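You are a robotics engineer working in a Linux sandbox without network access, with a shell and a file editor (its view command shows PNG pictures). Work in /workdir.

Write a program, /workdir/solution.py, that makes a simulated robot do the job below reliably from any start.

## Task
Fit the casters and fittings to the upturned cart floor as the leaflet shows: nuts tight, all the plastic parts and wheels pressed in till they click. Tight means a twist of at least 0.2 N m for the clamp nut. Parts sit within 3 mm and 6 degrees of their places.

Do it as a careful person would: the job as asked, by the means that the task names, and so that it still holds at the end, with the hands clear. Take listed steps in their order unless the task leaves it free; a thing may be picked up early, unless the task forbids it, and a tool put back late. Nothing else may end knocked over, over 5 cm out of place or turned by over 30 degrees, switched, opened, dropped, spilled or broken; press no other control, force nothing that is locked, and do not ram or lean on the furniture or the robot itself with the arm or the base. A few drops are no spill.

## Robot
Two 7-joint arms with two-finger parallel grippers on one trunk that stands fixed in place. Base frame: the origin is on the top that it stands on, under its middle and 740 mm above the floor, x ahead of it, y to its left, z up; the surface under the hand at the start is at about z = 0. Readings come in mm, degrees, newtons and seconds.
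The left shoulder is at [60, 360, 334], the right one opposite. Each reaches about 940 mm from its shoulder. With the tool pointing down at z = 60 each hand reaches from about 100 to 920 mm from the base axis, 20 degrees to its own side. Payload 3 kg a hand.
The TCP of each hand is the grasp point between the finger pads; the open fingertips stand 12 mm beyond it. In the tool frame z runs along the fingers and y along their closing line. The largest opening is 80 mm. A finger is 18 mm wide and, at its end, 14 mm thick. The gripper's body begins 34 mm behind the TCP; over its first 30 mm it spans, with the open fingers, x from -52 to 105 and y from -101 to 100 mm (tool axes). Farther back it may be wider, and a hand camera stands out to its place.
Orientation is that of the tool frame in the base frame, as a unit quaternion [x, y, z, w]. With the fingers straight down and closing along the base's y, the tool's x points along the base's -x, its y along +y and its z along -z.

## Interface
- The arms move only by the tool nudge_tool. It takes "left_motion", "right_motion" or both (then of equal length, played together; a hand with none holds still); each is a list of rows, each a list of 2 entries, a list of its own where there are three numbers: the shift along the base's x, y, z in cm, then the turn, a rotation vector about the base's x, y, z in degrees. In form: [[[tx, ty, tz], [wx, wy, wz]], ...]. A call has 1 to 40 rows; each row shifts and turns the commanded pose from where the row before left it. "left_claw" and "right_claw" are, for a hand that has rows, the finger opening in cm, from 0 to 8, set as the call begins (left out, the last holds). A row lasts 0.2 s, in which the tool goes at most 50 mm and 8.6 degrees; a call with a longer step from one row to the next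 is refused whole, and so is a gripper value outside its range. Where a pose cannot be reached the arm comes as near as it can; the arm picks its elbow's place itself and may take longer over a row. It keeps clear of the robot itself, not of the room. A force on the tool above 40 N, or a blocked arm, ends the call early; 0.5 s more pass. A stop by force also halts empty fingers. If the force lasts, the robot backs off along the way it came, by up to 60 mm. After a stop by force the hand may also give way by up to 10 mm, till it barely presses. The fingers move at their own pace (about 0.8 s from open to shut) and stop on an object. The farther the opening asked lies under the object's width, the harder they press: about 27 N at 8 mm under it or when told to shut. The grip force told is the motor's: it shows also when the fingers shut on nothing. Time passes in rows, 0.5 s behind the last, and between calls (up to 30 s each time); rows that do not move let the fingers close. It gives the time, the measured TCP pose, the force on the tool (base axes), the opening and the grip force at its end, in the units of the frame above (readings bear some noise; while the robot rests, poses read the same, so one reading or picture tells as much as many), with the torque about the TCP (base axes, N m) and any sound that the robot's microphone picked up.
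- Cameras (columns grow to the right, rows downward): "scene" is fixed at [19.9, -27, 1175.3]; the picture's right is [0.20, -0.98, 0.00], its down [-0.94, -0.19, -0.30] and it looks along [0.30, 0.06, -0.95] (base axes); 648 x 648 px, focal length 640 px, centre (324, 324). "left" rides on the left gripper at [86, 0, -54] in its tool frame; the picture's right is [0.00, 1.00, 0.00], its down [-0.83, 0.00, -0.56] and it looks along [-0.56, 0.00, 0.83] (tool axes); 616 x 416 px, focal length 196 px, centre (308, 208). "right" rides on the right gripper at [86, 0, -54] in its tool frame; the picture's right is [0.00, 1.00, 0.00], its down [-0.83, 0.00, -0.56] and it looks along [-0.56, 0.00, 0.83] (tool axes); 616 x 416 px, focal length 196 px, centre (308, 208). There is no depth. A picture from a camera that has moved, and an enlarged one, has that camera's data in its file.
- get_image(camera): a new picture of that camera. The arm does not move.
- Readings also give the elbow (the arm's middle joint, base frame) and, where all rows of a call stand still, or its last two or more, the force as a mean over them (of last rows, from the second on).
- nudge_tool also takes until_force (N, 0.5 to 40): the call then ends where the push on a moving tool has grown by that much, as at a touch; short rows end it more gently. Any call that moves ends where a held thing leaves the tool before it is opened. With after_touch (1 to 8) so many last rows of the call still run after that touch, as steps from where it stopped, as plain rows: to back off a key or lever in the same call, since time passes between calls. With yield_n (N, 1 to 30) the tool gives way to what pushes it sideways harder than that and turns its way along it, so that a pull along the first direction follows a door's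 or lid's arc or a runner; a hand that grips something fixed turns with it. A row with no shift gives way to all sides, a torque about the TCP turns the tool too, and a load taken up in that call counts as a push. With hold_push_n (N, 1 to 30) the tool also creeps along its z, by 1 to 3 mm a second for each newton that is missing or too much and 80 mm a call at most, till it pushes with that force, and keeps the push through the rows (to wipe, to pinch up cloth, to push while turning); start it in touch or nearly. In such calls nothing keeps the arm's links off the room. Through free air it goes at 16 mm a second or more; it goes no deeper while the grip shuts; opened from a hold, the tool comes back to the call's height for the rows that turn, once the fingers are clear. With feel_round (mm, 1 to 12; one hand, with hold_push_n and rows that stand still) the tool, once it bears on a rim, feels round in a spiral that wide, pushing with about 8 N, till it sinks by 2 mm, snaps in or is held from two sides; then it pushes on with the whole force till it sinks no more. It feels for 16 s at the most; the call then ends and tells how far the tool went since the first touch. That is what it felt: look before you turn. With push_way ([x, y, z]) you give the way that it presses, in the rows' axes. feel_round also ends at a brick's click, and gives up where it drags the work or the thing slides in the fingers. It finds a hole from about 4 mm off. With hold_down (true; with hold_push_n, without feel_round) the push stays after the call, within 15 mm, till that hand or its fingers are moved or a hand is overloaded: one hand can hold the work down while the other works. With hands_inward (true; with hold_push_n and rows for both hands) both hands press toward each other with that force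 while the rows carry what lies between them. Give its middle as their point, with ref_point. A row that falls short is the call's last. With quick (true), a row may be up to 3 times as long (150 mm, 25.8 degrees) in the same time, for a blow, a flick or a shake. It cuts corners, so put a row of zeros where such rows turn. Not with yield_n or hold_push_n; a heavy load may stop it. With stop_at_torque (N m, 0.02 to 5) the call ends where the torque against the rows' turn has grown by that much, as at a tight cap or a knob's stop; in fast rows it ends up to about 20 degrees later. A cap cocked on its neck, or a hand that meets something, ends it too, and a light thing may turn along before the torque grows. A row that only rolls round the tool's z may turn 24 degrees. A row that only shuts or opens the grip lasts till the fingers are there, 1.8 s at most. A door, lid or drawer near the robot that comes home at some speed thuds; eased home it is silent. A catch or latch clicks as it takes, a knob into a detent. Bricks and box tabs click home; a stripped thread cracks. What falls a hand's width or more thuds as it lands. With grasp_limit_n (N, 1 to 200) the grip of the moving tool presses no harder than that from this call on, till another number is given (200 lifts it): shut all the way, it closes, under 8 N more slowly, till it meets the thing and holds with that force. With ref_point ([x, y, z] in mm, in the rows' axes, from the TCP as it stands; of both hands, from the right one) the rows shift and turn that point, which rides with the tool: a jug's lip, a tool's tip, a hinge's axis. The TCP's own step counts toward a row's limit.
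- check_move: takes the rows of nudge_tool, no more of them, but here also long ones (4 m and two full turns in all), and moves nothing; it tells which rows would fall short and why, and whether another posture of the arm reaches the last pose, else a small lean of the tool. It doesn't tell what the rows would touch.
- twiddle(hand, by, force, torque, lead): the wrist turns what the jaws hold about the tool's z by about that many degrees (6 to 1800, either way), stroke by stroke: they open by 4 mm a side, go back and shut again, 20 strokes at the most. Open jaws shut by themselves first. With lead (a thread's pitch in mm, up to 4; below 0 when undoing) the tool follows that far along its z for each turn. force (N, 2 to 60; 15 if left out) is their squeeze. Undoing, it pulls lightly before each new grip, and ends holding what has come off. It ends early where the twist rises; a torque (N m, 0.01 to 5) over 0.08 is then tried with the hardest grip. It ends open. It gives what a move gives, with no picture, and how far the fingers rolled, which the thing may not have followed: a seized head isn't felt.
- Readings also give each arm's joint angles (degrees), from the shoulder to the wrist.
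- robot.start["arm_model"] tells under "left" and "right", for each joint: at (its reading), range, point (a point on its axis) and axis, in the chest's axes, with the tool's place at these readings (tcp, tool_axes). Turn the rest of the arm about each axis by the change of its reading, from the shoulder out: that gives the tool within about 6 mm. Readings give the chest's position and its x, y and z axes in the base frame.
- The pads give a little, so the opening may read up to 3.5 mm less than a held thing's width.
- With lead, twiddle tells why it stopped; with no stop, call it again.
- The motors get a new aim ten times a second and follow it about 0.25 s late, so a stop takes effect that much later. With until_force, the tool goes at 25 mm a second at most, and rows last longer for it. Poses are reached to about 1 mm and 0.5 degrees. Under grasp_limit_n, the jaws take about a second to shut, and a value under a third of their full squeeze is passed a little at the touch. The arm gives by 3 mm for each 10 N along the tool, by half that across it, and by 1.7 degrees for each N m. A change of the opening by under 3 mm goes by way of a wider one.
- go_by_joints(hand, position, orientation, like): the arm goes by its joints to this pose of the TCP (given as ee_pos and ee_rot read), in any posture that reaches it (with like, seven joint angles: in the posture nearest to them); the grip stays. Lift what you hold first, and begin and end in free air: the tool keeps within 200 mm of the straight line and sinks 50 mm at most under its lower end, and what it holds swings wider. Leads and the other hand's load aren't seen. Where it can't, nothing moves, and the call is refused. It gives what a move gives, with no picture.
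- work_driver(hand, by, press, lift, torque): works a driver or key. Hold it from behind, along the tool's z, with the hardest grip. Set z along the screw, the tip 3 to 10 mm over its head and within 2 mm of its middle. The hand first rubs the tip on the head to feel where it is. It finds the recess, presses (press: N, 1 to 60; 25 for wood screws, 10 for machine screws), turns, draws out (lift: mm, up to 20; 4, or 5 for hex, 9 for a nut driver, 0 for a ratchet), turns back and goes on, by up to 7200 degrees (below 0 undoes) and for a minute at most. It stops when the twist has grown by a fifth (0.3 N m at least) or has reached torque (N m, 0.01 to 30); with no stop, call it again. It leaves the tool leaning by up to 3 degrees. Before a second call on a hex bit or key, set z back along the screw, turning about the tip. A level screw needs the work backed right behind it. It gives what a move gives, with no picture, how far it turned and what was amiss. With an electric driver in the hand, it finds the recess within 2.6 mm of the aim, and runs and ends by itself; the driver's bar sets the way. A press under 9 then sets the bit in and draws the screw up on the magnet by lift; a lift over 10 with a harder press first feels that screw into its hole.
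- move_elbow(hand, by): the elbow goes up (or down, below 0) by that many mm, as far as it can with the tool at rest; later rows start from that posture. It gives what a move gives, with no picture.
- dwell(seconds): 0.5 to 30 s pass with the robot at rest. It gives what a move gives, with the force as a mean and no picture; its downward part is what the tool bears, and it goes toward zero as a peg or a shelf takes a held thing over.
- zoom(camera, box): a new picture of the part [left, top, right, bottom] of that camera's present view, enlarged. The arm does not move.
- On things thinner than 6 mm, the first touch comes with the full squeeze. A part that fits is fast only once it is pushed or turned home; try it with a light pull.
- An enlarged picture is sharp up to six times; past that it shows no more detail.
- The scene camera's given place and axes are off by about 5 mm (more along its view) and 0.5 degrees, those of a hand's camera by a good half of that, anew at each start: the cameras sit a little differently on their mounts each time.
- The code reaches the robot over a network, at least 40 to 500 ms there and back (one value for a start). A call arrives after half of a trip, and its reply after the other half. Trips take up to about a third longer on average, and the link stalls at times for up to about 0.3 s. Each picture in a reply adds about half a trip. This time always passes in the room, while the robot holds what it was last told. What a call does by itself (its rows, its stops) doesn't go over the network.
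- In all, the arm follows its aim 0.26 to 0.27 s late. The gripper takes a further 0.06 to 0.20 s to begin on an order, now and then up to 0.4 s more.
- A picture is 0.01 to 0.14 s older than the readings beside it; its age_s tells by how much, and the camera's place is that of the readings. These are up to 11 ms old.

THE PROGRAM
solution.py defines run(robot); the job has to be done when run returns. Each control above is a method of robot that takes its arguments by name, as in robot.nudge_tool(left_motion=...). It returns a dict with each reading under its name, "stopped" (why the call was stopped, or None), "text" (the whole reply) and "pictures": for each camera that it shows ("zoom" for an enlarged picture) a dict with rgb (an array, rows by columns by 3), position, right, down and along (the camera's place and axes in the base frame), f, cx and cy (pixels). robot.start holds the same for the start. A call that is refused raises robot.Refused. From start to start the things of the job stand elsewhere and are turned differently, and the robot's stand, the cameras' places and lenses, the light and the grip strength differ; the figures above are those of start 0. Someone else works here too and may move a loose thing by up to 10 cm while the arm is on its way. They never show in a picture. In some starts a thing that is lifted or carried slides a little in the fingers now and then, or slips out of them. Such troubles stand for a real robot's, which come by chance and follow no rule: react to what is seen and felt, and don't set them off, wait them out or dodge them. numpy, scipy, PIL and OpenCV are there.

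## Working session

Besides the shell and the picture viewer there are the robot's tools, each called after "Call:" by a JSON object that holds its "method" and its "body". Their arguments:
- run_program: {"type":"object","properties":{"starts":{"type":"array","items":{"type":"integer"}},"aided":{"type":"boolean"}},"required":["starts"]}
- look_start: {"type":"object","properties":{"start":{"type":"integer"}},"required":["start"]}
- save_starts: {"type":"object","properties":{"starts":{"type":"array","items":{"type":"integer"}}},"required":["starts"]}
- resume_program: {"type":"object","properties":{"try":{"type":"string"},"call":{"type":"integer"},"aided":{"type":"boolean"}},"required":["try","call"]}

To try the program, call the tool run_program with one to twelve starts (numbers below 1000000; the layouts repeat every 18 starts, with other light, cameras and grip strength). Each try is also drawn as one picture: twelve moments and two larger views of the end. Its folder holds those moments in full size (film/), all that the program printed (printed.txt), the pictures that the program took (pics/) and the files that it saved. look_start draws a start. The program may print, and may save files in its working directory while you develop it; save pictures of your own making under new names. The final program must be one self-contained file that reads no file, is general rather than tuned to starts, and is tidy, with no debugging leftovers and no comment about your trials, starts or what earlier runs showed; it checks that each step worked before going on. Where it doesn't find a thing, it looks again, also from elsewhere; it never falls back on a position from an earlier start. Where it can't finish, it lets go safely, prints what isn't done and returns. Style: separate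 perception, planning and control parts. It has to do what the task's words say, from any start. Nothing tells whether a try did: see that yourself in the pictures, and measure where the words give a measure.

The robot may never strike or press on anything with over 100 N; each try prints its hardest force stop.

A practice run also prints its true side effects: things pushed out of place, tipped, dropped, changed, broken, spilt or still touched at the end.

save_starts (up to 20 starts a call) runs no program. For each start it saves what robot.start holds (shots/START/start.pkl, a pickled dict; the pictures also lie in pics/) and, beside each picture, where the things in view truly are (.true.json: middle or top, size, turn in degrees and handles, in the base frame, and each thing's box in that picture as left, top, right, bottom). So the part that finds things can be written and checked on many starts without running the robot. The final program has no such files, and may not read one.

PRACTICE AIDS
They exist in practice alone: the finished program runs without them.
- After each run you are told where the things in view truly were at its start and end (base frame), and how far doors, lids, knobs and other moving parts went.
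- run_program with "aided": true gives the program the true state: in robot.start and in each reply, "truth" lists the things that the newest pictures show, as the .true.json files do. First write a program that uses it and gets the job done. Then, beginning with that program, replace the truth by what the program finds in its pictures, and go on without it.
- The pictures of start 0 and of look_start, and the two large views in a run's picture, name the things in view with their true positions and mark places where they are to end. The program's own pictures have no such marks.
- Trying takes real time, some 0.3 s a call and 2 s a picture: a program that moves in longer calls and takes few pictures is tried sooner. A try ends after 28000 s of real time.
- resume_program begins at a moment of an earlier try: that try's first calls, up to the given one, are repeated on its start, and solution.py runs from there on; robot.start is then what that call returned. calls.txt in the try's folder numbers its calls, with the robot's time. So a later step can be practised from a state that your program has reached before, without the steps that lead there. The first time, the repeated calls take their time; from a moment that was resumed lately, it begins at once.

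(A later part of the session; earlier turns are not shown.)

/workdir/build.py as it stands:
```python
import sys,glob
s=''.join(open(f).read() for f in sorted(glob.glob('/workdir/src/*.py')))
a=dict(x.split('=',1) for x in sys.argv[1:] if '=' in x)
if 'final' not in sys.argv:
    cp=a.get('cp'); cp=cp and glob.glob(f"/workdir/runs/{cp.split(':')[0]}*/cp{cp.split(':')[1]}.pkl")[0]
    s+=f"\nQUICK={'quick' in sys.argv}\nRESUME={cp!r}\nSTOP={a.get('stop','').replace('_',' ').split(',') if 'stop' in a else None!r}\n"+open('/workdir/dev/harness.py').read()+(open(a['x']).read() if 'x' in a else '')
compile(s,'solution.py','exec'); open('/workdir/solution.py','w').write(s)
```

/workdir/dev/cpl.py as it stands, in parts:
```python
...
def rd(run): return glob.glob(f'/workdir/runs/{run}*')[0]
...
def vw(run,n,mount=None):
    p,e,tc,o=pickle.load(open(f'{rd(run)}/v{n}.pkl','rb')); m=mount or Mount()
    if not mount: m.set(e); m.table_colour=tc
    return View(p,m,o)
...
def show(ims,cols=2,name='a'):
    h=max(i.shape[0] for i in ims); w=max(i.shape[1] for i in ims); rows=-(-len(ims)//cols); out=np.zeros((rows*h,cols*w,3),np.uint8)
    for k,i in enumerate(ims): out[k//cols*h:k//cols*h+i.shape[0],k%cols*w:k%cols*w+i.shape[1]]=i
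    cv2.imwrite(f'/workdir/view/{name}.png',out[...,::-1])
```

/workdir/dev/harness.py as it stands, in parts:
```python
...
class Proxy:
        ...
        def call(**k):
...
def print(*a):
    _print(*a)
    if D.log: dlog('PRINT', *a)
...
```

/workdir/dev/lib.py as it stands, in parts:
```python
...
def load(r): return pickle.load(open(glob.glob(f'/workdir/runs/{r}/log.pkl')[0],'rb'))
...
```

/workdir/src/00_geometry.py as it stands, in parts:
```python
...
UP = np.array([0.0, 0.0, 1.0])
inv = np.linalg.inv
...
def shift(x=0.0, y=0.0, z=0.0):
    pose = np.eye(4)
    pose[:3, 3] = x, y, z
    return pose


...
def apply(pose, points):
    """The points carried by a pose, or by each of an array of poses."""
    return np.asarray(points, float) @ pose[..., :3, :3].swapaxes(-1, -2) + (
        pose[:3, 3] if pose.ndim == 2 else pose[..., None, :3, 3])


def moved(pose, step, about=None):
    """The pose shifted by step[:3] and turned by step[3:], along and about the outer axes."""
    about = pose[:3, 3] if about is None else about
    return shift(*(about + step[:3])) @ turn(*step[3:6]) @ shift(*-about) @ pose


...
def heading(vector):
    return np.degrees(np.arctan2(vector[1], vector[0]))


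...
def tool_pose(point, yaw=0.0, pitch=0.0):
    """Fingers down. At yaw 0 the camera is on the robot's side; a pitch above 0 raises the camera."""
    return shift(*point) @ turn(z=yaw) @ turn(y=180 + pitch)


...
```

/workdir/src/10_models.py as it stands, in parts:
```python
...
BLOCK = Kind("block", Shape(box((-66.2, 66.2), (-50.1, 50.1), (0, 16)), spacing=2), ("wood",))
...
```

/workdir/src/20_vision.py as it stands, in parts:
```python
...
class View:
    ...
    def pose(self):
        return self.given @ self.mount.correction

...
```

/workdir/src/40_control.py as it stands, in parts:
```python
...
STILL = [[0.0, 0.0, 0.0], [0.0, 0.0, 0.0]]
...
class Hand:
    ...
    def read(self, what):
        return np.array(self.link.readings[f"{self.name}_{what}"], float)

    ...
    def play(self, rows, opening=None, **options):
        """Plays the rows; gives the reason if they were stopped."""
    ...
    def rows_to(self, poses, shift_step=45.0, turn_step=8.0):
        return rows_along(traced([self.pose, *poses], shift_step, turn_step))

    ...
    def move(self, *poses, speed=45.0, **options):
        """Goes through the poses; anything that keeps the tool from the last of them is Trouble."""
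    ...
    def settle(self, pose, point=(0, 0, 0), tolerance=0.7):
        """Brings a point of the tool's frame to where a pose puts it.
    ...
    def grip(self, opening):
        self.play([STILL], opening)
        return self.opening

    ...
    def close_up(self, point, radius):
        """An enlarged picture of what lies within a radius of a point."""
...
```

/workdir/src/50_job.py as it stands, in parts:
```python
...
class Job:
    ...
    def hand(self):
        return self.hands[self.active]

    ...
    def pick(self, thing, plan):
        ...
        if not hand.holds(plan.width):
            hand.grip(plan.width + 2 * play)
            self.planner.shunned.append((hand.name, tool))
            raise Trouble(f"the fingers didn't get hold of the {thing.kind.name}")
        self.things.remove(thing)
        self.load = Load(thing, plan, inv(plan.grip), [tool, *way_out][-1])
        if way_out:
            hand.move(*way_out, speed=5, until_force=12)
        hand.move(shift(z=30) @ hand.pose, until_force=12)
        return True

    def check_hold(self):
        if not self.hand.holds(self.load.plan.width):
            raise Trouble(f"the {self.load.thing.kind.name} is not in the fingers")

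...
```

```bash
cd /workdir/dev && export OMP_NUM_THREADS=1 OPENBLAS_NUM_THREADS=1; W=200 ../L 023_start3 174 179; ../L 023_start5 243 300 | grep "near axle" | head; ls ../runs/023_start5/v2[3-9]*.pkl | xargs -n1 basename | tr '\n' ' '; python - <<'E'
from cpl import *
import os
ns=sorted(int(os.path.basename(f)[1:-4]) for f in glob.glob(rd('023_start5')+'/v*.pkl'))
ns=[n for n in ns if 243<n<300][:4]
n3=[n for n in sorted(int(os.path.basename(f)[1:-4]) for f in glob.glob(rd('023_start3')+'/v*.pkl')) if n>166][:2]
print(ns,n3)
show([vw('023_start5',n).rgb for n in ns]+[vw('023_start3',n).rgb for n in n3],3)
E
```

```text
[174 t515] r 1 [ 1.07 -0.85 0.29] {claw: 3.0} (508.7,-255.3,99.9 y15.1 p9.8) F [0.4, -0.2, -0.1] M [-0.01, 0.01, 0.0] w 29.8 
[175 t518] r 10 [ -0.13 0.75 -46.1 ] {uf: 4} (508.9,-254.4,53.0 y15.1 p10.3) F [0.0, 0.3, -0.5] M [0.03, -0.02, -0.02] w 29.8 
[176 t520] r 3 [ -0.33 -0.15 -13.71] {uf: 4} (509.0,-254.0,39.6 y15.0 p10.3) F [0.4, 0.1, -0.2] M [-0.01, 0.02, -0.01] w 29.8 
[177 t521] r 1 [0. 0. 0.] {claw: 0.0} (508.9,-254.3,39.6 y14.9 p9.9) F [0.8, -1.8, 0.5] M [-0.08, -0.01, -0.09] w 16.5 
[178 t522] r 1 [ 0. 0. 30.] {uf: 12} (508.4,-254.1,41.0 y14.9 p9.9) F [-1.6, -2.9, 3.0] M [-0.13, -0.03, -0.07] w 16.5 TOUCH 1 ( 
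[178 t522] ! fit TROUBLE the right hand didnt get there: stopped in row 1 (right hand): the force on the tool changed by as much as was asked; the commanded pose now lies on the rows line, as far alon
[178 t522] PRINT Trying again: the right hand didnt get there: stopped in row 1 (right hand): the force on the tool changed by as much as was asked; the commanded pose now lies on the rows line, as fa
[178 t522] > recover pivot bush,(309.4,216.1,7.0 y-0.1 p180.0)
[178 t522] > unload 
[179 t524] r 5 [ 0. 0. 25.] {uf: 12} (508.7,-253.9,41.5 y14.9 p9.8) F [0.5, -0.4, 1.1] M [-0.04, 0.0, -0.06] w 16.5 TOUCH 3 ( 
[247 t570] = near axle rail q0.75 axle rail@[523.1 126.7 23.9]L0 was [520. 124.]
[247 t570] = near axle rail q0.73 axle rail@[527. 138.7 23.9]L0 was [532. 156.]
[247 t570] = near axle rail q0.68 axle rail@[517.5 106. 6.9]L0 was [508. 92.]
[247 t570] = near axle rail q0.74 axle rail@[541.9 176.3 6.9]L0 was [544. 188.]
[247 t570] = near axle rail q0.65 axle rail@[508.3 74.7 6.9]L0 was [498. 60.]
[247 t570] = near axle rail q0.64 axle rail@[551.2 202.9 6.9]L0 was [554. 220.]
[253 t585] = near axle rail q0.54 axle rail@[521.9 129.7 23.9]L0 was [523.1 126.7 23.9]
[263 t599] = near axle rail q0.72 axle rail@[521.9 125.7 23.9]L0 was [522. 140.]
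[263 t599] = near axle rail q0.73 axle rail@[518.8 116.6 23.9]L0 was [510. 108.]
[263 t599] = near axle rail q0.58 axle rail@[525.8 155. 6.9]L0 was [532. 172.]
v23.pkl v247.pkl v253.pkl v263.pkl v269.pkl v27.pkl v275.pkl v281.pkl v291.pkl [247, 253, 263, 269] [172, 186]
```

View /workdir/view/a.png

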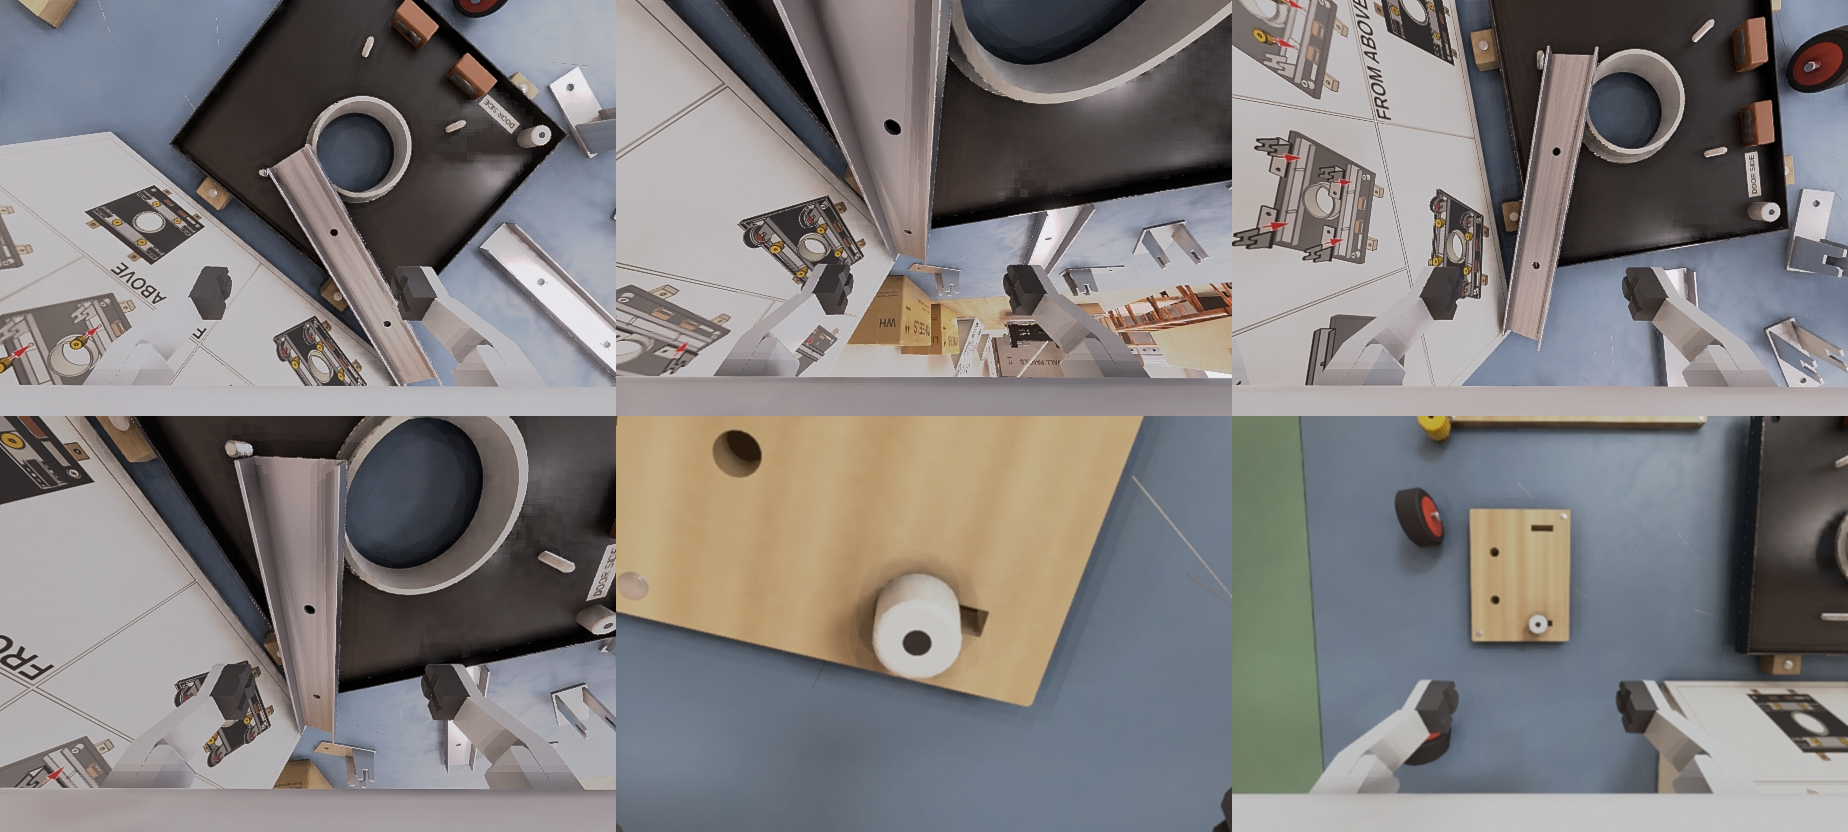

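```bash
cd /workdir
python - <<'E'
p='src/50_job.py'; s=open(p).read()
s=s.replace('''        hand.move(shift(z=30) @ hand.pose, until_force=12)
        return True
''','''        lifted = shift(z=30) @ hand.pose
        if hand.play(hand.rows_to([lifted]), until_force=12):
            self.check_hold()
            hand.move(lifted, speed=2, until_force=32)
        return True
''')
open(p,'w').write(s)
E
python build.py quick cp=023_start3:166 stop=axle_rail
```

```text
(no output)
```

Call:
{"method": "resume_program", "body": {"try": "023_start3", "call": 166}}

```text
start 3: the program ran to its end; ended at 1035 s after 286 calls; force stops 0; side effects: none; picture: runs/024_start3/film.png
truly, at the start (base frame, mm): axle rail middle [400.0, 418.0, 7.0], turned -91.0 degrees; axle rail middle [272.0, 623.0, 7.0], turned -168.0 degrees; caster fork middle [182.0, 366.0, 20.0], turned 168.0 degrees; caster fork middle [231.0, 241.0, 20.0], turned -65.0 degrees; caster fork middle [256.0, 367.0, 20.0], turned -20.0 degrees; caster fork middle [521.0, 453.0, 20.0], turned 57.0 degrees; canister ring middle [433.0, -113.0, 14.0], turned -68.0 degrees; door catch middle [571.0, -198.0, 13.0], turned 2.0 degrees; door catch middle [656.0, -196.0, 13.0], turned -114.0 degrees; pivot bush middle [510.0, -254.0, 20.0], turned 78.0 degrees; pivot bush middle [189.0, -209.0, 9.0], turned 58.0 degrees; clamp nut middle [72.0, -63.0, 11.0], turned -176.0 degrees; clamp nut middle [219.0, 22.0, 11.0], turned 180.0 degrees; clamp nut middle [197.0, -150.0, 11.0], turned -11.0 degrees; clamp nut middle [313.0, -355.0, 11.0], turned 109.0 degrees; small wheel middle [241.0, 107.0, 25.0], turned -39.0 degrees
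truly, at the end (base frame, mm): axle rail middle [400.0, 418.0, 7.0], turned -91.0 degrees; axle rail middle [272.0, 623.0, 7.0], turned -168.0 degrees; caster fork middle [182.0, 366.0, 20.0], turned 168.0 degrees; caster fork middle [231.0, 241.0, 20.0], turned -65.0 degrees; caster fork middle [256.0, 367.0, 20.0], turned -20.0 degrees; caster fork middle [521.0, 453.0, 20.0], turned 57.0 degrees; canister ring middle [427.0, 96.0, 23.0], turned -83.0 degrees; door catch middle [309.0, 132.0, 20.0], turned 91.0 degrees; door catch middle [309.0, 60.0, 20.0], turned 90.0 degrees; pivot bush middle [510.0, -254.0, 20.0], turned 75.0 degrees; pivot bush middle [189.0, -209.0, 9.0], turned 58.0 degrees; clamp nut middle [72.0, -63.0, 11.0], turned -176.0 degrees; clamp nut middle [219.0, 22.0, 11.0], turned 180.0 degrees; clamp nut middle [197.0, -150.0, 11.0], turned -11.0 degrees; clamp nut middle [313.0, -355.0, 11.0], turned 109.0 degrees; small wheel middle [241.0, 107.0, 25.0], turned -39.0 degrees
Trying again: the right hand didn't get there: stopped in row 8 (right hand): the held thing left the tool; the commanded pose is now the measured one.
Trying again: the right hand didn't get there: stopped in row 7 (right hand): the held thing left the tool; the commanded pose is now the measured one.
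Trying again: the right hand didn't get there: stopped in row 7 (right hand): the held thing left the tool; the commanded pose is now the measured one.
Trying again: the right hand didn't get there: stopped in row 8 (right hand): the held thing left the tool; the commanded pose is now the measured one.
Trying again: the right hand didn't get there: stopped in row 7 (right hand): the held thing left the tool; the commanded pose is now the measured one.
Trying again: the right hand didn't get there: stopped in row 7 (right hand): the held thing left the tool; the commanded pose is now the measured one.
Trying again: the right hand didn't get there: stopped in row 8 (right hand): the held thing left the tool; the commanded pose is now the measured one.
Trying again: the right hand didn't get there: stopped in row 7 (right hand): the held thing left the tool; the commanded pose is now the measured one.
Trying again: the right hand didn't get there: stopped in row 7 (right hand): the held thing left the tool; the commanded pose is now the measured one.
Trying again: the right hand didn't get there: stopped in row 7 (right hand): the held thing left the tool; the commanded pose is now the measured one.
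Trying again: the right hand didn't get there: stopped in row 8 (right hand): the held thing left the tool; the commanded pose is now the measured one.
Trying again: the right hand didn't get there: stopped in row 8 (right hand): the held thing left the tool; the commanded pose is now the measured one.
EXC Trouble("a pivot bush can't be fitted")
fitted 3 calls 452 sim 1034 real 572
```

```bash
cd /workdir; W=200 ./L 024_start3 166 210 | grep -v -E '= near|find_parts' | cut -c1-200 | head -34; grep -n -i "bush" shots/3/pics/000_scene.true.json | head -3; python - <<'E'
import json
for t in json.load(open('/workdir/shots/3/pics/000_scene.true.json'))['things']:
    if 'bush' in t['name']: print(t)
E
```

```text
[166 t0] CP pivot bush [309.39 216.12 7. ]
[166 t0] > fit pivot bush@[ 510.1 -253.8 19.9]L0,<right c20 w18 p6.0,6.0 o0 to(308.1,216.9,43.3 y-30.1 p10.0)>,(309.4,216.1,7.0 y-0.1 p180.0)
[168 t0] check right right hand would fall short: row 1 (row 1: joint 7 at its end (1 is at the shoulder); short by 18.0 mm and 16.0 degrees; another posture of the arm reaches the last pose)
[170 t510] r 24 [ 198.9 -314. 21.09] {claw: 8.0} (507.5,-253.8,99.6 y14.9 p10.0) F [0.0, 0.6, 0.9] M [-0.01, -0.02, 0.0] w 80.1 
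[171 t512] r 1 [0. 0. 0.] (507.7,-253.7,99.2 y15.1 p10.0) F [0.6, -0.1, 0.2] M [0.03, -0.02, 0.06] w 80.1 
[174 t515] r 1 [ 0.78 -0.98 0.09] {claw: 3.0} (508.5,-255.1,99.0 y15.0 p9.9) F [-0.2, 0.0, 0.5] M [-0.01, 0.01, -0.02] w 29.8 
[175 t518] r 10 [ -0.02 0.42 -45.2 ] {uf: 4} (509.2,-255.3,55.0 y15.1 p10.1) F [0.1, -0.1, 0.3] M [0.01, -0.02, 0.0] w 29.8 
[176 t519] r 2 [-1. 1. -1.] (508.0,-253.7,53.8 y15.1 p10.1) F [0.2, 0.2, 1.4] M [-0.01, 0.0, 0.03] w 29.8 
[177 t521] r 2 [ 0. -1. 0.] (507.8,-255.1,53.6 y15.1 p10.1) F [-0.4, 0.3, 0.0] M [0.02, -0.01, 0.02] w 29.8 
[178 t522] r 2 [1. 0. 0.] (508.7,-255.3,53.8 y15.1 p10.1) F [0.5, -0.8, -0.2] M [-0.02, -0.01, -0.03] w 29.8 
[179 t524] r 3 [ -0.22 0.62 -14.51] {uf: 4} (507.9,-253.9,38.8 y15.1 p9.8) F [0.1, 0.5, 0.1] M [0.02, -0.02, -0.05] w 29.8 
[180 t525] r 2 [ 1. -1. 0.] (509.4,-255.7,39.0 y15.0 p9.7) F [0.1, 0.0, -0.7] M [0.01, 0.0, 0.04] w 29.8 
[181 t526] r 2 [-1. 1. 0.] (508.4,-254.2,38.9 y15.1 p9.8) F [0.4, 0.2, -0.6] M [0.0, -0.03, -0.03] w 29.8 
[182 t528] r 1 [0. 0. 0.] {claw: 0.0} (508.6,-254.3,39.0 y14.8 p9.9) F [-0.2, 0.2, 0.1] M [0.01, 0.03, -0.08] w 16.6 
[183 t529] r 1 [ 0. 0. 30.] {uf: 12} (508.3,-254.5,39.6 y14.8 p9.9) F [-1.1, -0.8, 1.1] M [-0.01, 0.03, -0.09] w 16.5 TOUCH 1 ( 
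[184 t532] r 15 [ 0.3 0.2 29.4] {uf: 32} (508.6,-254.3,50.8 y15.0 p9.9) F [1.1, -0.5, 0.2] M [0.0, 0.02, 0.01] w 0.0 stopped in row 8 (right hand): the held thing left the tool; the commanded pose is 
[184 t532] ! fit TROUBLE the right hand didnt get there: stopped in row 8 (right hand): the held thing left the tool; the commanded pose is now the measured one
[184 t532] PRINT Trying again: the right hand didnt get there: stopped in row 8 (right hand): the held thing left the tool; the commanded pose is now the measured one.
[184 t532] > recover pivot bush,(309.4,216.1,7.0 y-0.1 p180.0)
[184 t532] > unload 
[185 t533] r 1 [0. 0. 0.] {claw: 0.8} (508.6,-254.2,50.8 y15.0 p9.9) F [0.3, -0.5, 0.8] M [0.0, 0.02, -0.01] w 7.7 
[186 t536] r 3 [ 0. 0. 45.] {uf: 12} (509.0,-254.1,95.1 y15.0 p9.7) F [-0.4, 0.6, -0.2] M [0.0, 0.0, -0.04] w 7.7 
[187 t538] r 1 [ 0. 0. 14.9] {uf: 15} (507.8,-254.0,110.8 y15.0 p9.7) F [-0.3, 0.5, -0.5] M [-0.01, -0.02, 0.06] w 7.7 
[187 t538] > take_stock [],[[ 510.15 -253.96 0. ]]
[187 t538] > look_at [ 510.15 -253.96 0. ],230,230
[189 t540] r 4 [32.98 0.04 29.35] {claw: 8.0} (541.6,-253.3,140.1 y0.3 p30.1) F [-1.4, -0.4, 0.5] M [0.03, 0.01, 0.02] w 79.9 
[190 t542] r 2 [0. 0. 0.] (541.6,-253.3,140.2 y0.4 p30.0) F [-0.4, 0.3, 0.3] M [0.02, -0.02, 0.03] w 79.9 
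[191 t542] > look_at [ 632.27 -369.77 24.9 ],170,66.15
[193 t547] r 8 [108.19 -86.13 -34.99] {claw: 8.0} (650.1,-339.7,104.2 y59.8 p30.1) F [0.2, -0.3, 0.8] M [-0.01, 0.01, 0.03] w 79.9 
[194 t549] r 2 [0. 0. 0.] (650.0,-339.8,104.4 y59.7 p30.1) F [0.1, -0.7, 0.3] M [0.02, 0.01, -0.01] w 79.9 
[195 t549] CP pivot bush [309.39 216.12 7. ]
[195 t549] > fit pivot bush@[ 510.1 -253.8 19.9]L0,<right c20 w18 p6.0,6.0 o0 to(308.1,216.9,43.3 y-30.1 p10.0)>,(309.4,216.1,7.0 y-0.1 p180.0)
[199 t558] r 8 [-141.42 85.64 -5.11] {claw: 8.0} (508.6,-255.7,100.0 y15.0 p9.8) F [0.4, 0.3, -0.3] M [0.02, 0.04, 0.01] w 79.9 
[200 t560] r 1 [0. 0. 0.] (508.6,-255.6,100.0 y15.2 p9.9) F [0.0, 0.6, 0.4] M [-0.01, 0.01, 0.01] w 79.9 
1:{"time_s": 0.0, "things": [{"name": "axle rail", "centre": [400.0, 418.0, 7.0], "size": [268.0, 40.0, 14.0], "yaw": -91.0, "tilt": 0, "foot_top_z": [0.0, 14.0], "box": [36, 371, 168, 436]}, {"name": "axle rail", "centre": [272.0, 623.0, 7.0], "size": [268.0, 40.0, 14.0], "yaw": -168.0, "tilt": 0, "foot_top_z": [0.0, 14.0]}, {"name": "caster fork", "centre": [182.0, 366.0, 20.0], "size": [34.0, 90.0, 40.0], "yaw": 168.0, "tilt": 0, "foot_top_z": [0.0, 40.0], "box": [141, 510, 181, 536]}, {"name": "caster fork", "centre": [231.0, 241.0, 20.0], "size": [34.0, 90.0, 40.0], "yaw": -65.0, "tilt": 0, "foot_top_z": [0.0, 40.0], "box": [192, 442, 244, 496]}, {"name": "caster fork", "centre": [256.0, 367.0, 20.0], "size": [34.0, 90.0, 40.0], "yaw": -20.0, "tilt": 0, "foot_top_z": [0.0, 40.0], "box": [110, 468, 167, 491]}, {"name": "caster fork", "centre": [521.0, 453.0, 20.0], "size": [34.0, 90.0, 40.0], "yaw": 57.0, "tilt": 0, "foot_top_z": [0.0, 40.0]}, {"name": "canister ring", "centre": [433.0, -113.0, 14.0], "size": [102.0, 102.0, 28.0], "yaw": -68.0, "tilt": 0, "foot_top_z":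 [0.0, 28.0], "box": [349, 262, 407, 317]}, {"name": "door catch", "centre": [571.0, -198.0, 13.0], "size": [38.0, 16.0, 25.0], "yaw": 2.0, "tilt": 0, "foot_top_z": [0.0, 25.0], "box": [387, 195, 403, 218]}, {"name": "door catch", "centre": [656.0, -196.0, 13.0], "size": [38.0, 16.0, 25.0], "yaw": -114.0, "tilt": 0, "foot_top_z": [0.0, 25.0], "box": [366, 162, 387, 174]}, {"name": "pivot bush", "centre": [510.0, -254.0, 20.0], "size": [18.0, 18.0, 24.0], "yaw": 78.0, "tilt": 0, "foot_top_z": [8.0, 32.0], "box": [431, 218, 442, 230]}, {"name": "pivot bush", "centre": [189.0, -209.0, 9.0], "size": [18.0, 18.0, 24.0], "yaw": 58.0, "tilt": 90, "foot_top_z": [-2.0, 20.0], "box": [479, 392, 491, 408]}, {"name": "clamp nut", "centre": [72.0, -63.0, 11.0], "size": [26.0, 26.0, 22.0], "yaw": -176.0, "tilt": 0, "foot_top_z": [0.0, 22.0], "box": [421, 489, 439, 507]}, {"name": "clamp nut", "centre": [219.0, 22.0, 11.0], "size": [26.0, 26.0, 22.0], "yaw": 180.0, "tilt": 0, "foot_top_z": [0.0, 22.0], "box": [339, 420, 356, 438]}, {"name": "clamp nut", "centre": [197.0, -150.0, 11.0], "size": [26.0, 26.0, 22.0], "yaw": -11.0, "tilt": 0, "foot_top_z": [0.0, 22.0], "box": [442, 398, 459, 416]}, {"name": "clamp nut", "centre": [313.0, -355.0, 11.0], "size": [26.0, 26.0, 22.0], "yaw": 109.0, "tilt": 0, "foot_top_z": [0.0, 22.0], "box": [525, 297, 543, 313]}, {"name": "small wheel", "centre": [241.0, 107.0, 25.0], "size": [34.0, 49.0, 49.0], "yaw": -39.0, "tilt": 0, "foot_top_z": [0.0, 49.0], "box": [277, 422, 310, 444]}]}
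{'name': 'pivot bush', 'centre': [510.0, -254.0, 20.0], 'size': [18.0, 18.0, 24.0], 'yaw': 78.0, 'tilt': 0, 'foot_top_z': [8.0, 32.0], 'box': [431, 218, 442, 230]}
{'name': 'pivot bush', 'centre': [189.0, -209.0, 9.0], 'size': [18.0, 18.0, 24.0], 'yaw': 58.0, 'tilt': 90, 'foot_top_z': [-2.0, 20.0], 'box': [479, 392, 491, 408]}
```

```bash
cd /workdir; cat > dev/e_pull.py <<'E'
def experiment(job):
    hand = job.hands['right']; job.link.readings = RS; job.active='right'
    z0 = hand.pose[2,3]
    def say(t): print(t, (hand.pose[:3,3]-P0).round(1), 'F', hand.read('contact_force'), 'M', hand.read('moment'), hand.opening, hand.read('gripper_force'))
    P0 = hand.pose[:3,3]
    for i in range(4):
        hand.play([[[0,0,.15],[0,0,0]],STILL,STILL]); say('up')
    for i in range(8):
        s = hand.play([[[0,0,.02],[0,0,6*(1 if i%4 in (0,3) else -1)]]]*5+[STILL]*2); say('twist')
        if s: print(s); break
    raise SystemExit
_run = run
def run(robot):
    global RS
    RS = robot.start; _run(robot)
E
python build.py quick cp=023_start3:166 x=dev/e_pull.py; grep -n -E "^ *(16|17)[0-9]\b|^ *18[0-4]\b" runs/024_start3/calls.txt | cut -c1-120 | tail -8
```

```text
177:177 520.7 s nudge_tool
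178:178 522.0 s nudge_tool
179:179 523.6 s nudge_tool
180:180 525.0 s nudge_tool
181:181 526.4 s nudge_tool
182:182 528.0 s nudge_tool
183:183 529.4 s nudge_tool
184:184 531.8 s nudge_tool
```

Call:
{"method": "resume_program", "body": {"try": "024_start3", "call": 182}}

```text
start 3: the program ran to its end; ended at 537 s after 5 calls; force stops 0; side effects: none; picture: runs/025_start3/film.png
truly, at the start (base frame, mm): axle rail middle [400.0, 418.0, 7.0], turned -91.0 degrees; axle rail middle [272.0, 623.0, 7.0], turned -168.0 degrees; caster fork middle [182.0, 366.0, 20.0], turned 168.0 degrees; caster fork middle [231.0, 241.0, 20.0], turned -65.0 degrees; caster fork middle [256.0, 367.0, 20.0], turned -20.0 degrees; caster fork middle [521.0, 453.0, 20.0], turned 57.0 degrees; canister ring middle [433.0, -113.0, 14.0], turned -68.0 degrees; door catch middle [571.0, -198.0, 13.0], turned 2.0 degrees; door catch middle [656.0, -196.0, 13.0], turned -114.0 degrees; pivot bush middle [510.0, -254.0, 20.0], turned 78.0 degrees; pivot bush middle [189.0, -209.0, 9.0], turned 58.0 degrees; clamp nut middle [72.0, -63.0, 11.0], turned -176.0 degrees; clamp nut middle [219.0, 22.0, 11.0], turned 180.0 degrees; clamp nut middle [197.0, -150.0, 11.0], turned -11.0 degrees; clamp nut middle [313.0, -355.0, 11.0], turned 109.0 degrees; small wheel middle [241.0, 107.0, 25.0], turned -39.0 degrees
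truly, at the end (base frame, mm): axle rail middle [400.0, 418.0, 7.0], turned -91.0 degrees; axle rail middle [272.0, 623.0, 7.0], turned -168.0 degrees; caster fork middle [231.0, 241.0, 20.0], turned -65.0 degrees; caster fork middle [256.0, 367.0, 20.0], turned -20.0 degrees; caster fork middle [521.0, 453.0, 20.0], turned 57.0 degrees; canister ring middle [427.0, 96.0, 23.0], turned -83.0 degrees; door catch middle [309.0, 132.0, 20.0], turned 91.0 degrees; door catch middle [309.0, 60.0, 20.0], turned 90.0 degrees; pivot bush middle [510.0, -254.0, 20.0], turned 76.0 degrees; pivot bush middle [189.0, -209.0, 9.0], turned 58.0 degrees; clamp nut middle [72.0, -63.0, 11.0], turned -176.0 degrees; clamp nut middle [219.0, 22.0, 11.0], turned 180.0 degrees; clamp nut middle [197.0, -150.0, 11.0], turned -11.0 degrees; clamp nut middle [313.0, -355.0, 11.0], turned 109.0 degrees; small wheel middle [241.0, 107.0, 25.0], turned -39.0 degrees; small wheel middle [630.0, -370.0, 25.0], turned -7.0 degrees
up [-0.1  0.   0.1] F [ 1.5 -0.2 -6.4] M [-0.02 -0.03 -0.08] 16.6 23.0
up [-0.1  0.   0.2] F [ 2.7  0.7 -9.9] M [ 0.07 -0.05 -0.05] 16.6 22.8
up [-0.2 -0.1  0.7] F [  3.2   0.7 -13.3] M [ 0.02 -0.02 -0.02] 16.3 23.0
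up [-0.4  0.1  1.5] F [  3.8   0.3 -13.4] M [-0.04 -0.01 -0.03] 16.3 22.6
twist [0.4 0.2 7.9] F [ 0.   0.2 -0.5] M [-0.03 -0.03  0.01] 0.0 18.2
stopped in row 6 (right hand): the held thing left the tool; the commanded pose is now the measured one
fitted 3 calls 171 sim 536 real 16
```

```bash
cd /workdir; cat > dev/e_pull.py <<'E'
def experiment(job):
    hand = job.hands['right']; job.link.readings = RS; job.active='right'
    B = next(t.pose for t in job.things if t.kind is BLOCK); C = np.array([510.2,-254.0,0])
    print('local', apply(inv(B), C), heading(B[:,0]))
    def say(t): print(t, (hand.pose[:3,3]-P0).round(1), 'F', hand.read('contact_force'), 'M', hand.read('moment'), hand.opening, hand.read('gripper_force'))
    hand.grip(32)
    yaw = (heading(B[:,0])+90)%180-90
    T = tool_pose(C+[0,0,30.0], yaw)
    hand.move(shift(z=9)@T); hand.move(T, speed=2, until_force=5); hand.settle(T)
    P0 = hand.pose[:3,3]; hand.grip(0); say('grip')
    for i in range(4):
        hand.play([[[0,0,.15],[0,0,0]],STILL,STILL]); say('up')
    hand.move(T, speed=2); say('back')
    along = T[:3,1]; axis = np.cross(UP, along)
    for sgn in (1,-1):
      for a in (4,8,12,16,20,10,0):
        s = hand.play(hand.rows_to([moved(T, np.r_[0,0,1,sgn*a*axis], C+sgn*9*along+[0,0,16])],2,2)+[STILL]*2); say(f'tilt{sgn*a}')
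        if s: print(s); break
    s=hand.play(hand.rows_to([shift(z=20)@hand.pose],2)); say(s)
    raise SystemExit
_run = run
def run(robot):
    global RS
    RS = robot.start; _run(robot)
E
python build.py quick cp=023_start3:166 x=dev/e_pull.py
```

```text
(no output)
```

Call:
{"method": "resume_program", "body": {"try": "024_start3", "call": 182}}

```text
start 3: the program ran to its end; ended at 574 s after 24 calls; force stops 0; side effects: cf bush0 is still touched; picture: runs/026_start3/film.png
truly, at the start (base frame, mm): axle rail middle [400.0, 418.0, 7.0], turned -91.0 degrees; axle rail middle [272.0, 623.0, 7.0], turned -168.0 degrees; caster fork middle [182.0, 366.0, 20.0], turned 168.0 degrees; caster fork middle [231.0, 241.0, 20.0], turned -65.0 degrees; caster fork middle [256.0, 367.0, 20.0], turned -20.0 degrees; caster fork middle [521.0, 453.0, 20.0], turned 57.0 degrees; canister ring middle [433.0, -113.0, 14.0], turned -68.0 degrees; door catch middle [571.0, -198.0, 13.0], turned 2.0 degrees; door catch middle [656.0, -196.0, 13.0], turned -114.0 degrees; pivot bush middle [510.0, -254.0, 20.0], turned 78.0 degrees; pivot bush middle [189.0, -209.0, 9.0], turned 58.0 degrees; clamp nut middle [72.0, -63.0, 11.0], turned -176.0 degrees; clamp nut middle [219.0, 22.0, 11.0], turned 180.0 degrees; clamp nut middle [197.0, -150.0, 11.0], turned -11.0 degrees; clamp nut middle [313.0, -355.0, 11.0], turned 109.0 degrees; small wheel middle [241.0, 107.0, 25.0], turned -39.0 degrees
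truly, at the end (base frame, mm): axle rail middle [400.0, 418.0, 7.0], turned -91.0 degrees; axle rail middle [272.0, 623.0, 7.0], turned -168.0 degrees; caster fork middle [231.0, 241.0, 20.0], turned -65.0 degrees; caster fork middle [256.0, 367.0, 20.0], turned -20.0 degrees; caster fork middle [521.0, 453.0, 20.0], turned 57.0 degrees; canister ring middle [427.0, 96.0, 23.0], turned -83.0 degrees; door catch middle [309.0, 132.0, 20.0], turned 91.0 degrees; door catch middle [309.0, 60.0, 20.0], turned 90.0 degrees; pivot bush middle [510.0, -253.0, 21.0], turned 75.0 degrees; pivot bush middle [189.0, -209.0, 9.0], turned 58.0 degrees; clamp nut middle [72.0, -63.0, 11.0], turned -176.0 degrees; clamp nut middle [219.0, 22.0, 11.0], turned 180.0 degrees; clamp nut middle [197.0, -150.0, 11.0], turned -11.0 degrees; clamp nut middle [313.0, -355.0, 11.0], turned 109.0 degrees; small wheel middle [241.0, 107.0, 25.0], turned -39.0 degrees; small wheel middle [630.0, -370.0, 25.0], turned -7.0 degrees
local [-47.49 -18.58  -0.  ] 179.9123193571997
grip [-0.1  0.   0. ] F [-0.2  0.1  0.3] M [-0.01  0.   -0.07] 16.9 23.1
up [-0.1  0.   0.1] F [ 0.9  0.6 -6.1] M [ 0.01 -0.01 -0.01] 16.9 22.9
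up [-0.1  0.   0.2] F [ 2.1  2.9 -8.9] M [ 0.02 -0.01 -0.06] 16.9 23.3
up [-0.1 -0.1  0.4] F [  5.3   2.9 -13.7] M [ 0.03 -0.04 -0.08] 16.9 23.1
up [-0.2  0.6  0.8] F [  6.3   3.  -16.1] M [ 0.07 -0.05 -0.08] 16.9 23.5
back [-0.2  0.7  1. ] F [  3.7   1.6 -12.9] M [ 0.03  0.02 -0.06] 16.9 23.2
tilt4 [-0.4  1.1  1.8] F [  4.9   4.7 -16.6] M [ 0.13 -0.05 -0.04] 16.9 23.0
tilt8 [-0.5  2.3  2.8] F [  1.7   3.1 -15.7] M [ 0.12 -0.05 -0.01] 16.8 23.2
tilt12 [-0.6  3.7  3.7] F [ -1.8   4.2 -15.3] M [ 0.15  0.02 -0.01] 16.9 23.0
tilt16 [-0.6  4.6  4.9] F [ -3.3   5.7 -13.9] M [ 0.24  0.01 -0.01] 17.1 22.9
tilt20 [-0.3  6.   6.1] F [-7.6  3.9 -7.6] M [ 0.36  0.09 -0.03] 17.0 23.0
tilt10 [0.1 3.9 6.8] F [-10.3   5.    2.4] M [0.12 0.12 0.02] 16.8 23.1
tilt0 [ 0.9 -0.3  5.6] F [-11.    2.4  12.4] M [0.04 0.06 0.01] 16.8 23.1
tilt-4 [ 1.7 -1.3  4.1] F [-7.2 -1.1 15. ] M [-0.03  0.1   0.  ] 16.8 23.0
tilt-8 [ 1.8 -2.8  3.4] F [-1.1 -2.5 14.3] M [-0.01  0.02 -0.01] 16.8 22.5
tilt-12 [ 1.5 -3.6  3.1] F [ 4.1 -2.7 11. ] M [-0.6   0.02 -0.17] 16.8 23.1
tilt-16 [ 1.6 -4.8  4.6] F [ 6.2 -6.  13.3] M [-0.83 -0.11 -0.11] 16.7 22.7
tilt-20 [ 1.6 -6.2  5.9] F [ 7.  -6.6 17.4] M [-0.91 -0.16 -0.01] 16.8 23.3
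tilt-10 [ 0.8 -3.6  3.3] F [  7.8 -13.1  16. ] M [-0.25 -0.06  0.01] 16.6 23.0
tilt0 [-0.4  0.9  1.6] F [  9.2 -15.1  15.4] M [-0.26 -0.03  0.03] 17.1 23.0
None [-5.9  1.8  7.9] F [  8.5  -9.2 -14.6] M [-0.2   0.06 -0.02] 16.8 23.1
fitted 3 calls 190 sim 574 real 28
```

```bash
cd /workdir; cat > dev/e_pull.py <<'E'
def experiment(job):
    hand = job.hands['right']; job.link.readings = RS; job.active='right'
    B = next(t.pose for t in job.things if t.kind is BLOCK); C = np.array([510.2,-254.0,0])
    def say(t): print(t, (hand.pose[:3,3]-P0).round(1), 'F', hand.read('contact_force'), 'M', hand.read('moment'), hand.opening)
    hand.grip(32); hand.move(shift(z=20)@hand.pose)
    T = tool_pose(C+[0,-26,37.0], 0)
    hand.move(shift(z=20)@T, opening=0);hand.play([STILL]*4); hand.move(T, speed=2, until_force=5); hand.settle(T)
    P0 = hand.pose[:3,3]; hand.close_up(C+[0,0,20],30)
    for i in range(12):
        s=hand.play([[[0,.1,0],[0,0,0]]]*2+[STILL]*2); say(f'push{i}')
        if i in (3,7,11): hand.close_up(C+[0,0,20],30)
        if s: print(s); break
    hand.move(shift(0,-8,0)@hand.pose); hand.close_up(C+[0,0,20],30)
    hand.move(shift(0,0,30)@hand.pose); hand.close_up(C+[0,0,20],30)
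    raise SystemExit
_run = run
def run(robot):
    global RS
    RS = robot.start; _run(robot)
E
python build.py quick cp=023_start3:166 x=dev/e_pull.py; cat > dev/vs.py <<'E'
# vs.py run cols [n...] : montage of a run's views
from cpl import *
import os
ns=[int(a) for a in sys.argv[3:]] or sorted(int(os.path.basename(f)[1:-4]) for f in glob.glob(rd(sys.argv[1])+'/v*.pkl'))[-12:]
ims=[]
for n in ns:
    im=cv2.resize(vw(sys.argv[1],n).rgb,None,fx=.7,fy=.7,interpolation=cv2.INTER_AREA); cv2.putText(im,str(n),(4,14),0,.5,(255,255,0),1); ims.append(im)
show(ims,int(sys.argv[2]))
E
```

```text
(no output)
```

Call:
{"method": "resume_program", "body": {"try": "024_start3", "call": 182}}

```text
start 3: the program ran to its end; ended at 568 s after 27 calls; force stops 0; side effects: none; picture: runs/027_start3/film.png
truly, at the start (base frame, mm): axle rail middle [400.0, 418.0, 7.0], turned -91.0 degrees; axle rail middle [272.0, 623.0, 7.0], turned -168.0 degrees; caster fork middle [182.0, 366.0, 20.0], turned 168.0 degrees; caster fork middle [231.0, 241.0, 20.0], turned -65.0 degrees; caster fork middle [256.0, 367.0, 20.0], turned -20.0 degrees; caster fork middle [521.0, 453.0, 20.0], turned 57.0 degrees; canister ring middle [433.0, -113.0, 14.0], turned -68.0 degrees; door catch middle [571.0, -198.0, 13.0], turned 2.0 degrees; door catch middle [656.0, -196.0, 13.0], turned -114.0 degrees; pivot bush middle [510.0, -254.0, 20.0], turned 78.0 degrees; pivot bush middle [189.0, -209.0, 9.0], turned 58.0 degrees; clamp nut middle [72.0, -63.0, 11.0], turned -176.0 degrees; clamp nut middle [219.0, 22.0, 11.0], turned 180.0 degrees; clamp nut middle [197.0, -150.0, 11.0], turned -11.0 degrees; clamp nut middle [313.0, -355.0, 11.0], turned 109.0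 degrees; small wheel middle [241.0, 107.0, 25.0], turned -39.0 degrees
truly, at the end (base frame, mm): axle rail middle [400.0, 418.0, 7.0], turned -91.0 degrees; axle rail middle [272.0, 623.0, 7.0], turned -168.0 degrees; caster fork middle [231.0, 241.0, 20.0], turned -65.0 degrees; caster fork middle [256.0, 367.0, 20.0], turned -20.0 degrees; caster fork middle [521.0, 453.0, 20.0], turned 57.0 degrees; canister ring middle [427.0, 96.0, 23.0], turned -83.0 degrees; door catch middle [309.0, 132.0, 20.0], turned 91.0 degrees; door catch middle [309.0, 60.0, 20.0], turned 90.0 degrees; pivot bush middle [510.0, -249.0, 21.0], turned 74.0 degrees; pivot bush middle [189.0, -209.0, 9.0], turned 58.0 degrees; clamp nut middle [72.0, -63.0, 11.0], turned -176.0 degrees; clamp nut middle [219.0, 22.0, 11.0], turned 180.0 degrees; clamp nut middle [197.0, -150.0, 11.0], turned -11.0 degrees; clamp nut middle [313.0, -355.0, 11.0], turned 109.0 degrees; small wheel middle [241.0, 107.0, 25.0], turned -39.0 degrees; small wheel middle [630.0, -370.0, 25.0], turned -7.0 degrees
push0 [0.7 1.3 0.1] F [ 0.5 -0.8 -0.2] M [ 0.01  0.   -0.01] 0.0
push1 [ 0.2  3.7 -0.1] F [ 0.6 -0.4 -1.2] M [ 0.02  0.   -0.02] 0.0
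push2 [0.2 4.5 0.4] F [-0.4 -4.4  0.9] M [-0.03  0.02  0.02] 0.0
push3 [0.1 5.2 0.4] F [ 0.4 -3.9  0.8] M [-0.02 -0.01 -0.03] 0.0
push4 [0.1 6.7 1. ] F [-1.1 -7.7  4.4] M [-0.06  0.    0.01] 0.0
push5 [0.3 7.7 1.2] F [ -3.1 -10.5   3.9] M [-0.07  0.07  0.01] 0.0
push6 [0.1 8.6 1.4] F [ -1.5 -12.5   4.4] M [-0.1   0.03  0.01] 0.0
push7 [0.3 9.5 1.4] F [ -3.3 -15.6   6.9] M [-0.1   0.04  0.01] 0.0
push8 [ 0.1 10.5  2. ] F [ -1.1 -18.3   7.4] M [-0.13  0.01 -0.04] 0.0
push9 [ 0.1 11.3  2. ] F [ -3.1 -22.6   7.7] M [-0.19  0.04  0.04] 0.0
push10 [ 0.3 12.7  2.5] F [ -2.9 -25.7   7.3] M [-0.2   0.04  0.07] 0.0
push11 [ 0.2 13.7  2.7] F [ -1.3 -26.5   9.1] M [-0.22  0.    0.03] 0.0
fitted 3 calls 193 sim 567 real 22
```

```bash
cd /workdir/dev; python vs.py 027_start3 3
```

```text
(no output)
```

View /workdir/view/a.png

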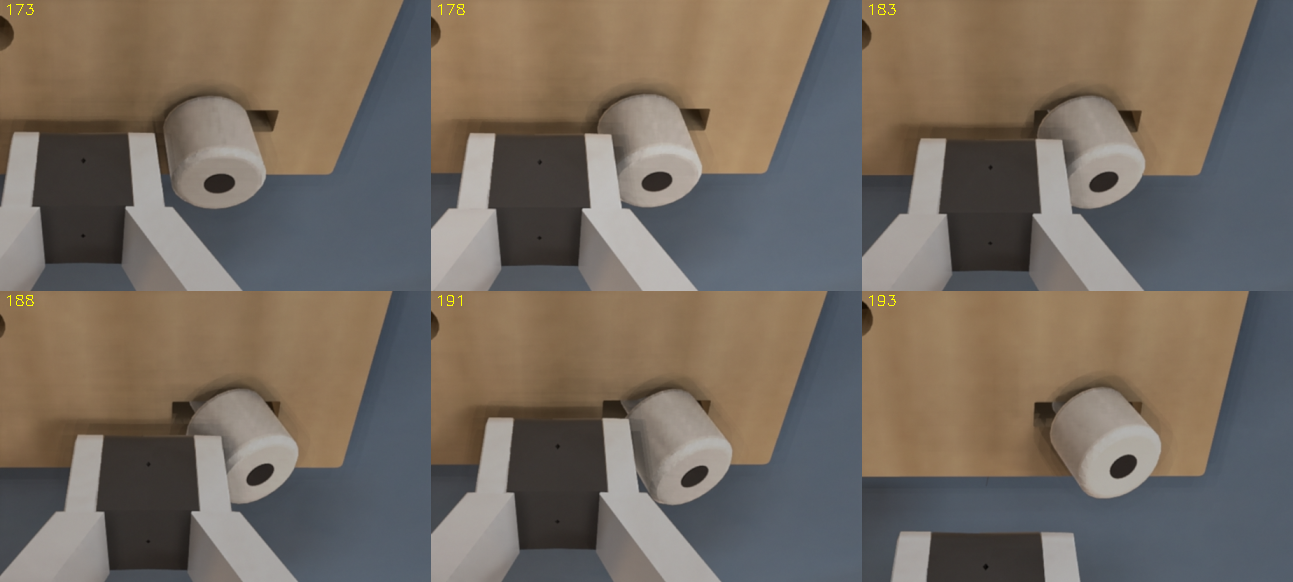

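```bash
cd /workdir; cat > dev/e_pull.py <<'E'
def experiment(job):
    hand = job.hands['right']; job.link.readings = RS; job.active='right'
    B = next(t.pose for t in job.things if t.kind is BLOCK); C = np.array([510.2,-254.0,0])
    def say(t): print(t, (hand.pose[:3,3]-P0).round(1), f'{hand.yaw:.0f}', 'F', hand.read('contact_force'), 'M', hand.read('moment'), hand.opening)
    hand.grip(32)
    T = tool_pose(C+[0,0,31.0], 0)
    hand.move(shift(z=9)@T); hand.move(T, speed=2, until_force=5); hand.settle(T)
    P0 = hand.pose[:3,3]; hand.grip(0); say('grip')
    hand.play([[[0,0,.1],[0,0,0]],STILL,STILL]); say('up')
    for i in range(8):
        s=hand.play([[[0,0,.01],[0,0,10*(1 if i%4 in (0,3) else -1)]]]*6+[STILL]*2); say(f'tw{i}')
        if s: print(s); break
    hand.close_up(C+[0,0,20],30)
    hand.grip(30); hand.settle(T); hand.close_up(C+[0,0,20],30)
    r=job.link.call('twiddle',hand='right',by=-720,force=60,lead=-4,torque=.5); say(r['stopped']); print(r['text'][-300:])
    hand.close_up(C+[0,0,20],30)
    raise SystemExit
_run = run
def run(robot):
    global RS
    RS = robot.start; _run(robot)
E
python build.py quick cp=023_start3:166 x=dev/e_pull.py
```

```text
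(no output)
```

Call:
{"method": "resume_program", "body": {"try": "024_start3", "call": 182}}

```text
start 3: the program ran to its end; ended at 619 s after 21 calls; force stops 0; side effects: none; picture: runs/028_start3/film.png
truly, at the start (base frame, mm): axle rail middle [400.0, 418.0, 7.0], turned -91.0 degrees; axle rail middle [272.0, 623.0, 7.0], turned -168.0 degrees; caster fork middle [182.0, 366.0, 20.0], turned 168.0 degrees; caster fork middle [231.0, 241.0, 20.0], turned -65.0 degrees; caster fork middle [256.0, 367.0, 20.0], turned -20.0 degrees; caster fork middle [521.0, 453.0, 20.0], turned 57.0 degrees; canister ring middle [433.0, -113.0, 14.0], turned -68.0 degrees; door catch middle [571.0, -198.0, 13.0], turned 2.0 degrees; door catch middle [656.0, -196.0, 13.0], turned -114.0 degrees; pivot bush middle [510.0, -254.0, 20.0], turned 78.0 degrees; pivot bush middle [189.0, -209.0, 9.0], turned 58.0 degrees; clamp nut middle [72.0, -63.0, 11.0], turned -176.0 degrees; clamp nut middle [219.0, 22.0, 11.0], turned 180.0 degrees; clamp nut middle [197.0, -150.0, 11.0], turned -11.0 degrees; clamp nut middle [313.0, -355.0, 11.0], turned 109.0 degrees; small wheel middle [241.0, 107.0, 25.0], turned -39.0 degrees
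truly, at the end (base frame, mm): axle rail middle [400.0, 418.0, 7.0], turned -91.0 degrees; axle rail middle [272.0, 623.0, 7.0], turned -168.0 degrees; caster fork middle [231.0, 241.0, 20.0], turned -65.0 degrees; caster fork middle [256.0, 367.0, 20.0], turned -20.0 degrees; caster fork middle [521.0, 453.0, 20.0], turned 57.0 degrees; canister ring middle [427.0, 96.0, 23.0], turned -83.0 degrees; door catch middle [309.0, 132.0, 20.0], turned 91.0 degrees; door catch middle [309.0, 60.0, 20.0], turned 90.0 degrees; pivot bush middle [510.0, -254.0, 20.0], turned 77.0 degrees; pivot bush middle [189.0, -209.0, 9.0], turned 58.0 degrees; clamp nut middle [72.0, -63.0, 11.0], turned -176.0 degrees; clamp nut middle [219.0, 22.0, 11.0], turned 180.0 degrees; clamp nut middle [197.0, -150.0, 11.0], turned -11.0 degrees; clamp nut middle [313.0, -355.0, 11.0], turned 109.0 degrees; small wheel middle [241.0, 107.0, 25.0], turned -39.0 degrees; small wheel middle [410.0, -365.0, 25.0], turned -81.0 degrees
grip [-0.1  0.5 -0.2] -0 F [0.  1.8 0.2] M [ 0.04 -0.02 -0.05] 16.8
up [-0.1  0.5 -0.2] -0 F [ 0.3  0.9 -2.6] M [ 0.02 -0.02 -0.04] 16.8
tw0 [-0.5  0.5  1.1] 60 F [ 0.8 -0.3 -2.3] M [ 0.02 -0.02 -0.14] 16.8
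tw1 [-0.3  0.6  1.6] 0 F [-0.6  0.1 -2.9] M [0.   0.02 0.11] 16.8
tw2 [0.  0.4 2.6] -60 F [ 1.  -0.3 -0.7] M [0.   0.   0.08] 16.8
tw3 [-0.2  0.8  2.9] 0 F [ 1.9  2.1 -2.5] M [ 0.03 -0.04 -0.1 ] 16.8
tw4 [-0.3  0.1  3.5] 60 F [-0.7 -1.2 -3. ] M [-0.02  0.03 -0.1 ] 16.8
tw5 [-0.5  0.5  4. ] 0 F [-0.3  0.9  0.2] M [0.02 0.   0.09] 16.8
tw6 [-0.1  0.1  4.8] -60 F [ 1.  -1.2 -0.7] M [-0.04 -0.03  0.1 ] 16.8
tw7 [-0.5  0.7  5.6] 0 F [ 0.7  0.7 -2.5] M [ 0.01 -0.01 -0.14] 16.8
None [-1.   1.   7.9] -182 F [0.6 0.2 0.8] M [0.03 0.03 0.  ] 27.2
 0.03, 0.0]
right_gripper_width: 27.2
right_gripper_force: 0.0
right_joint angles: [-24.5, 27.2, 31.3, 140.1, -41.6, 21.8, -134.5]
right_elbow: [267.3, -407.8, 584.8]
chest position: [-0.1, -0.0, 333.9]
chest axes: [[1.0, 0.0, 0.0], [0.0, 1.0, 0.0], [0.0, 0.0, 1.0]]
fingers rolled: -720.0
strokes: 5
fitted 3 calls 187 sim 618 real 47
```

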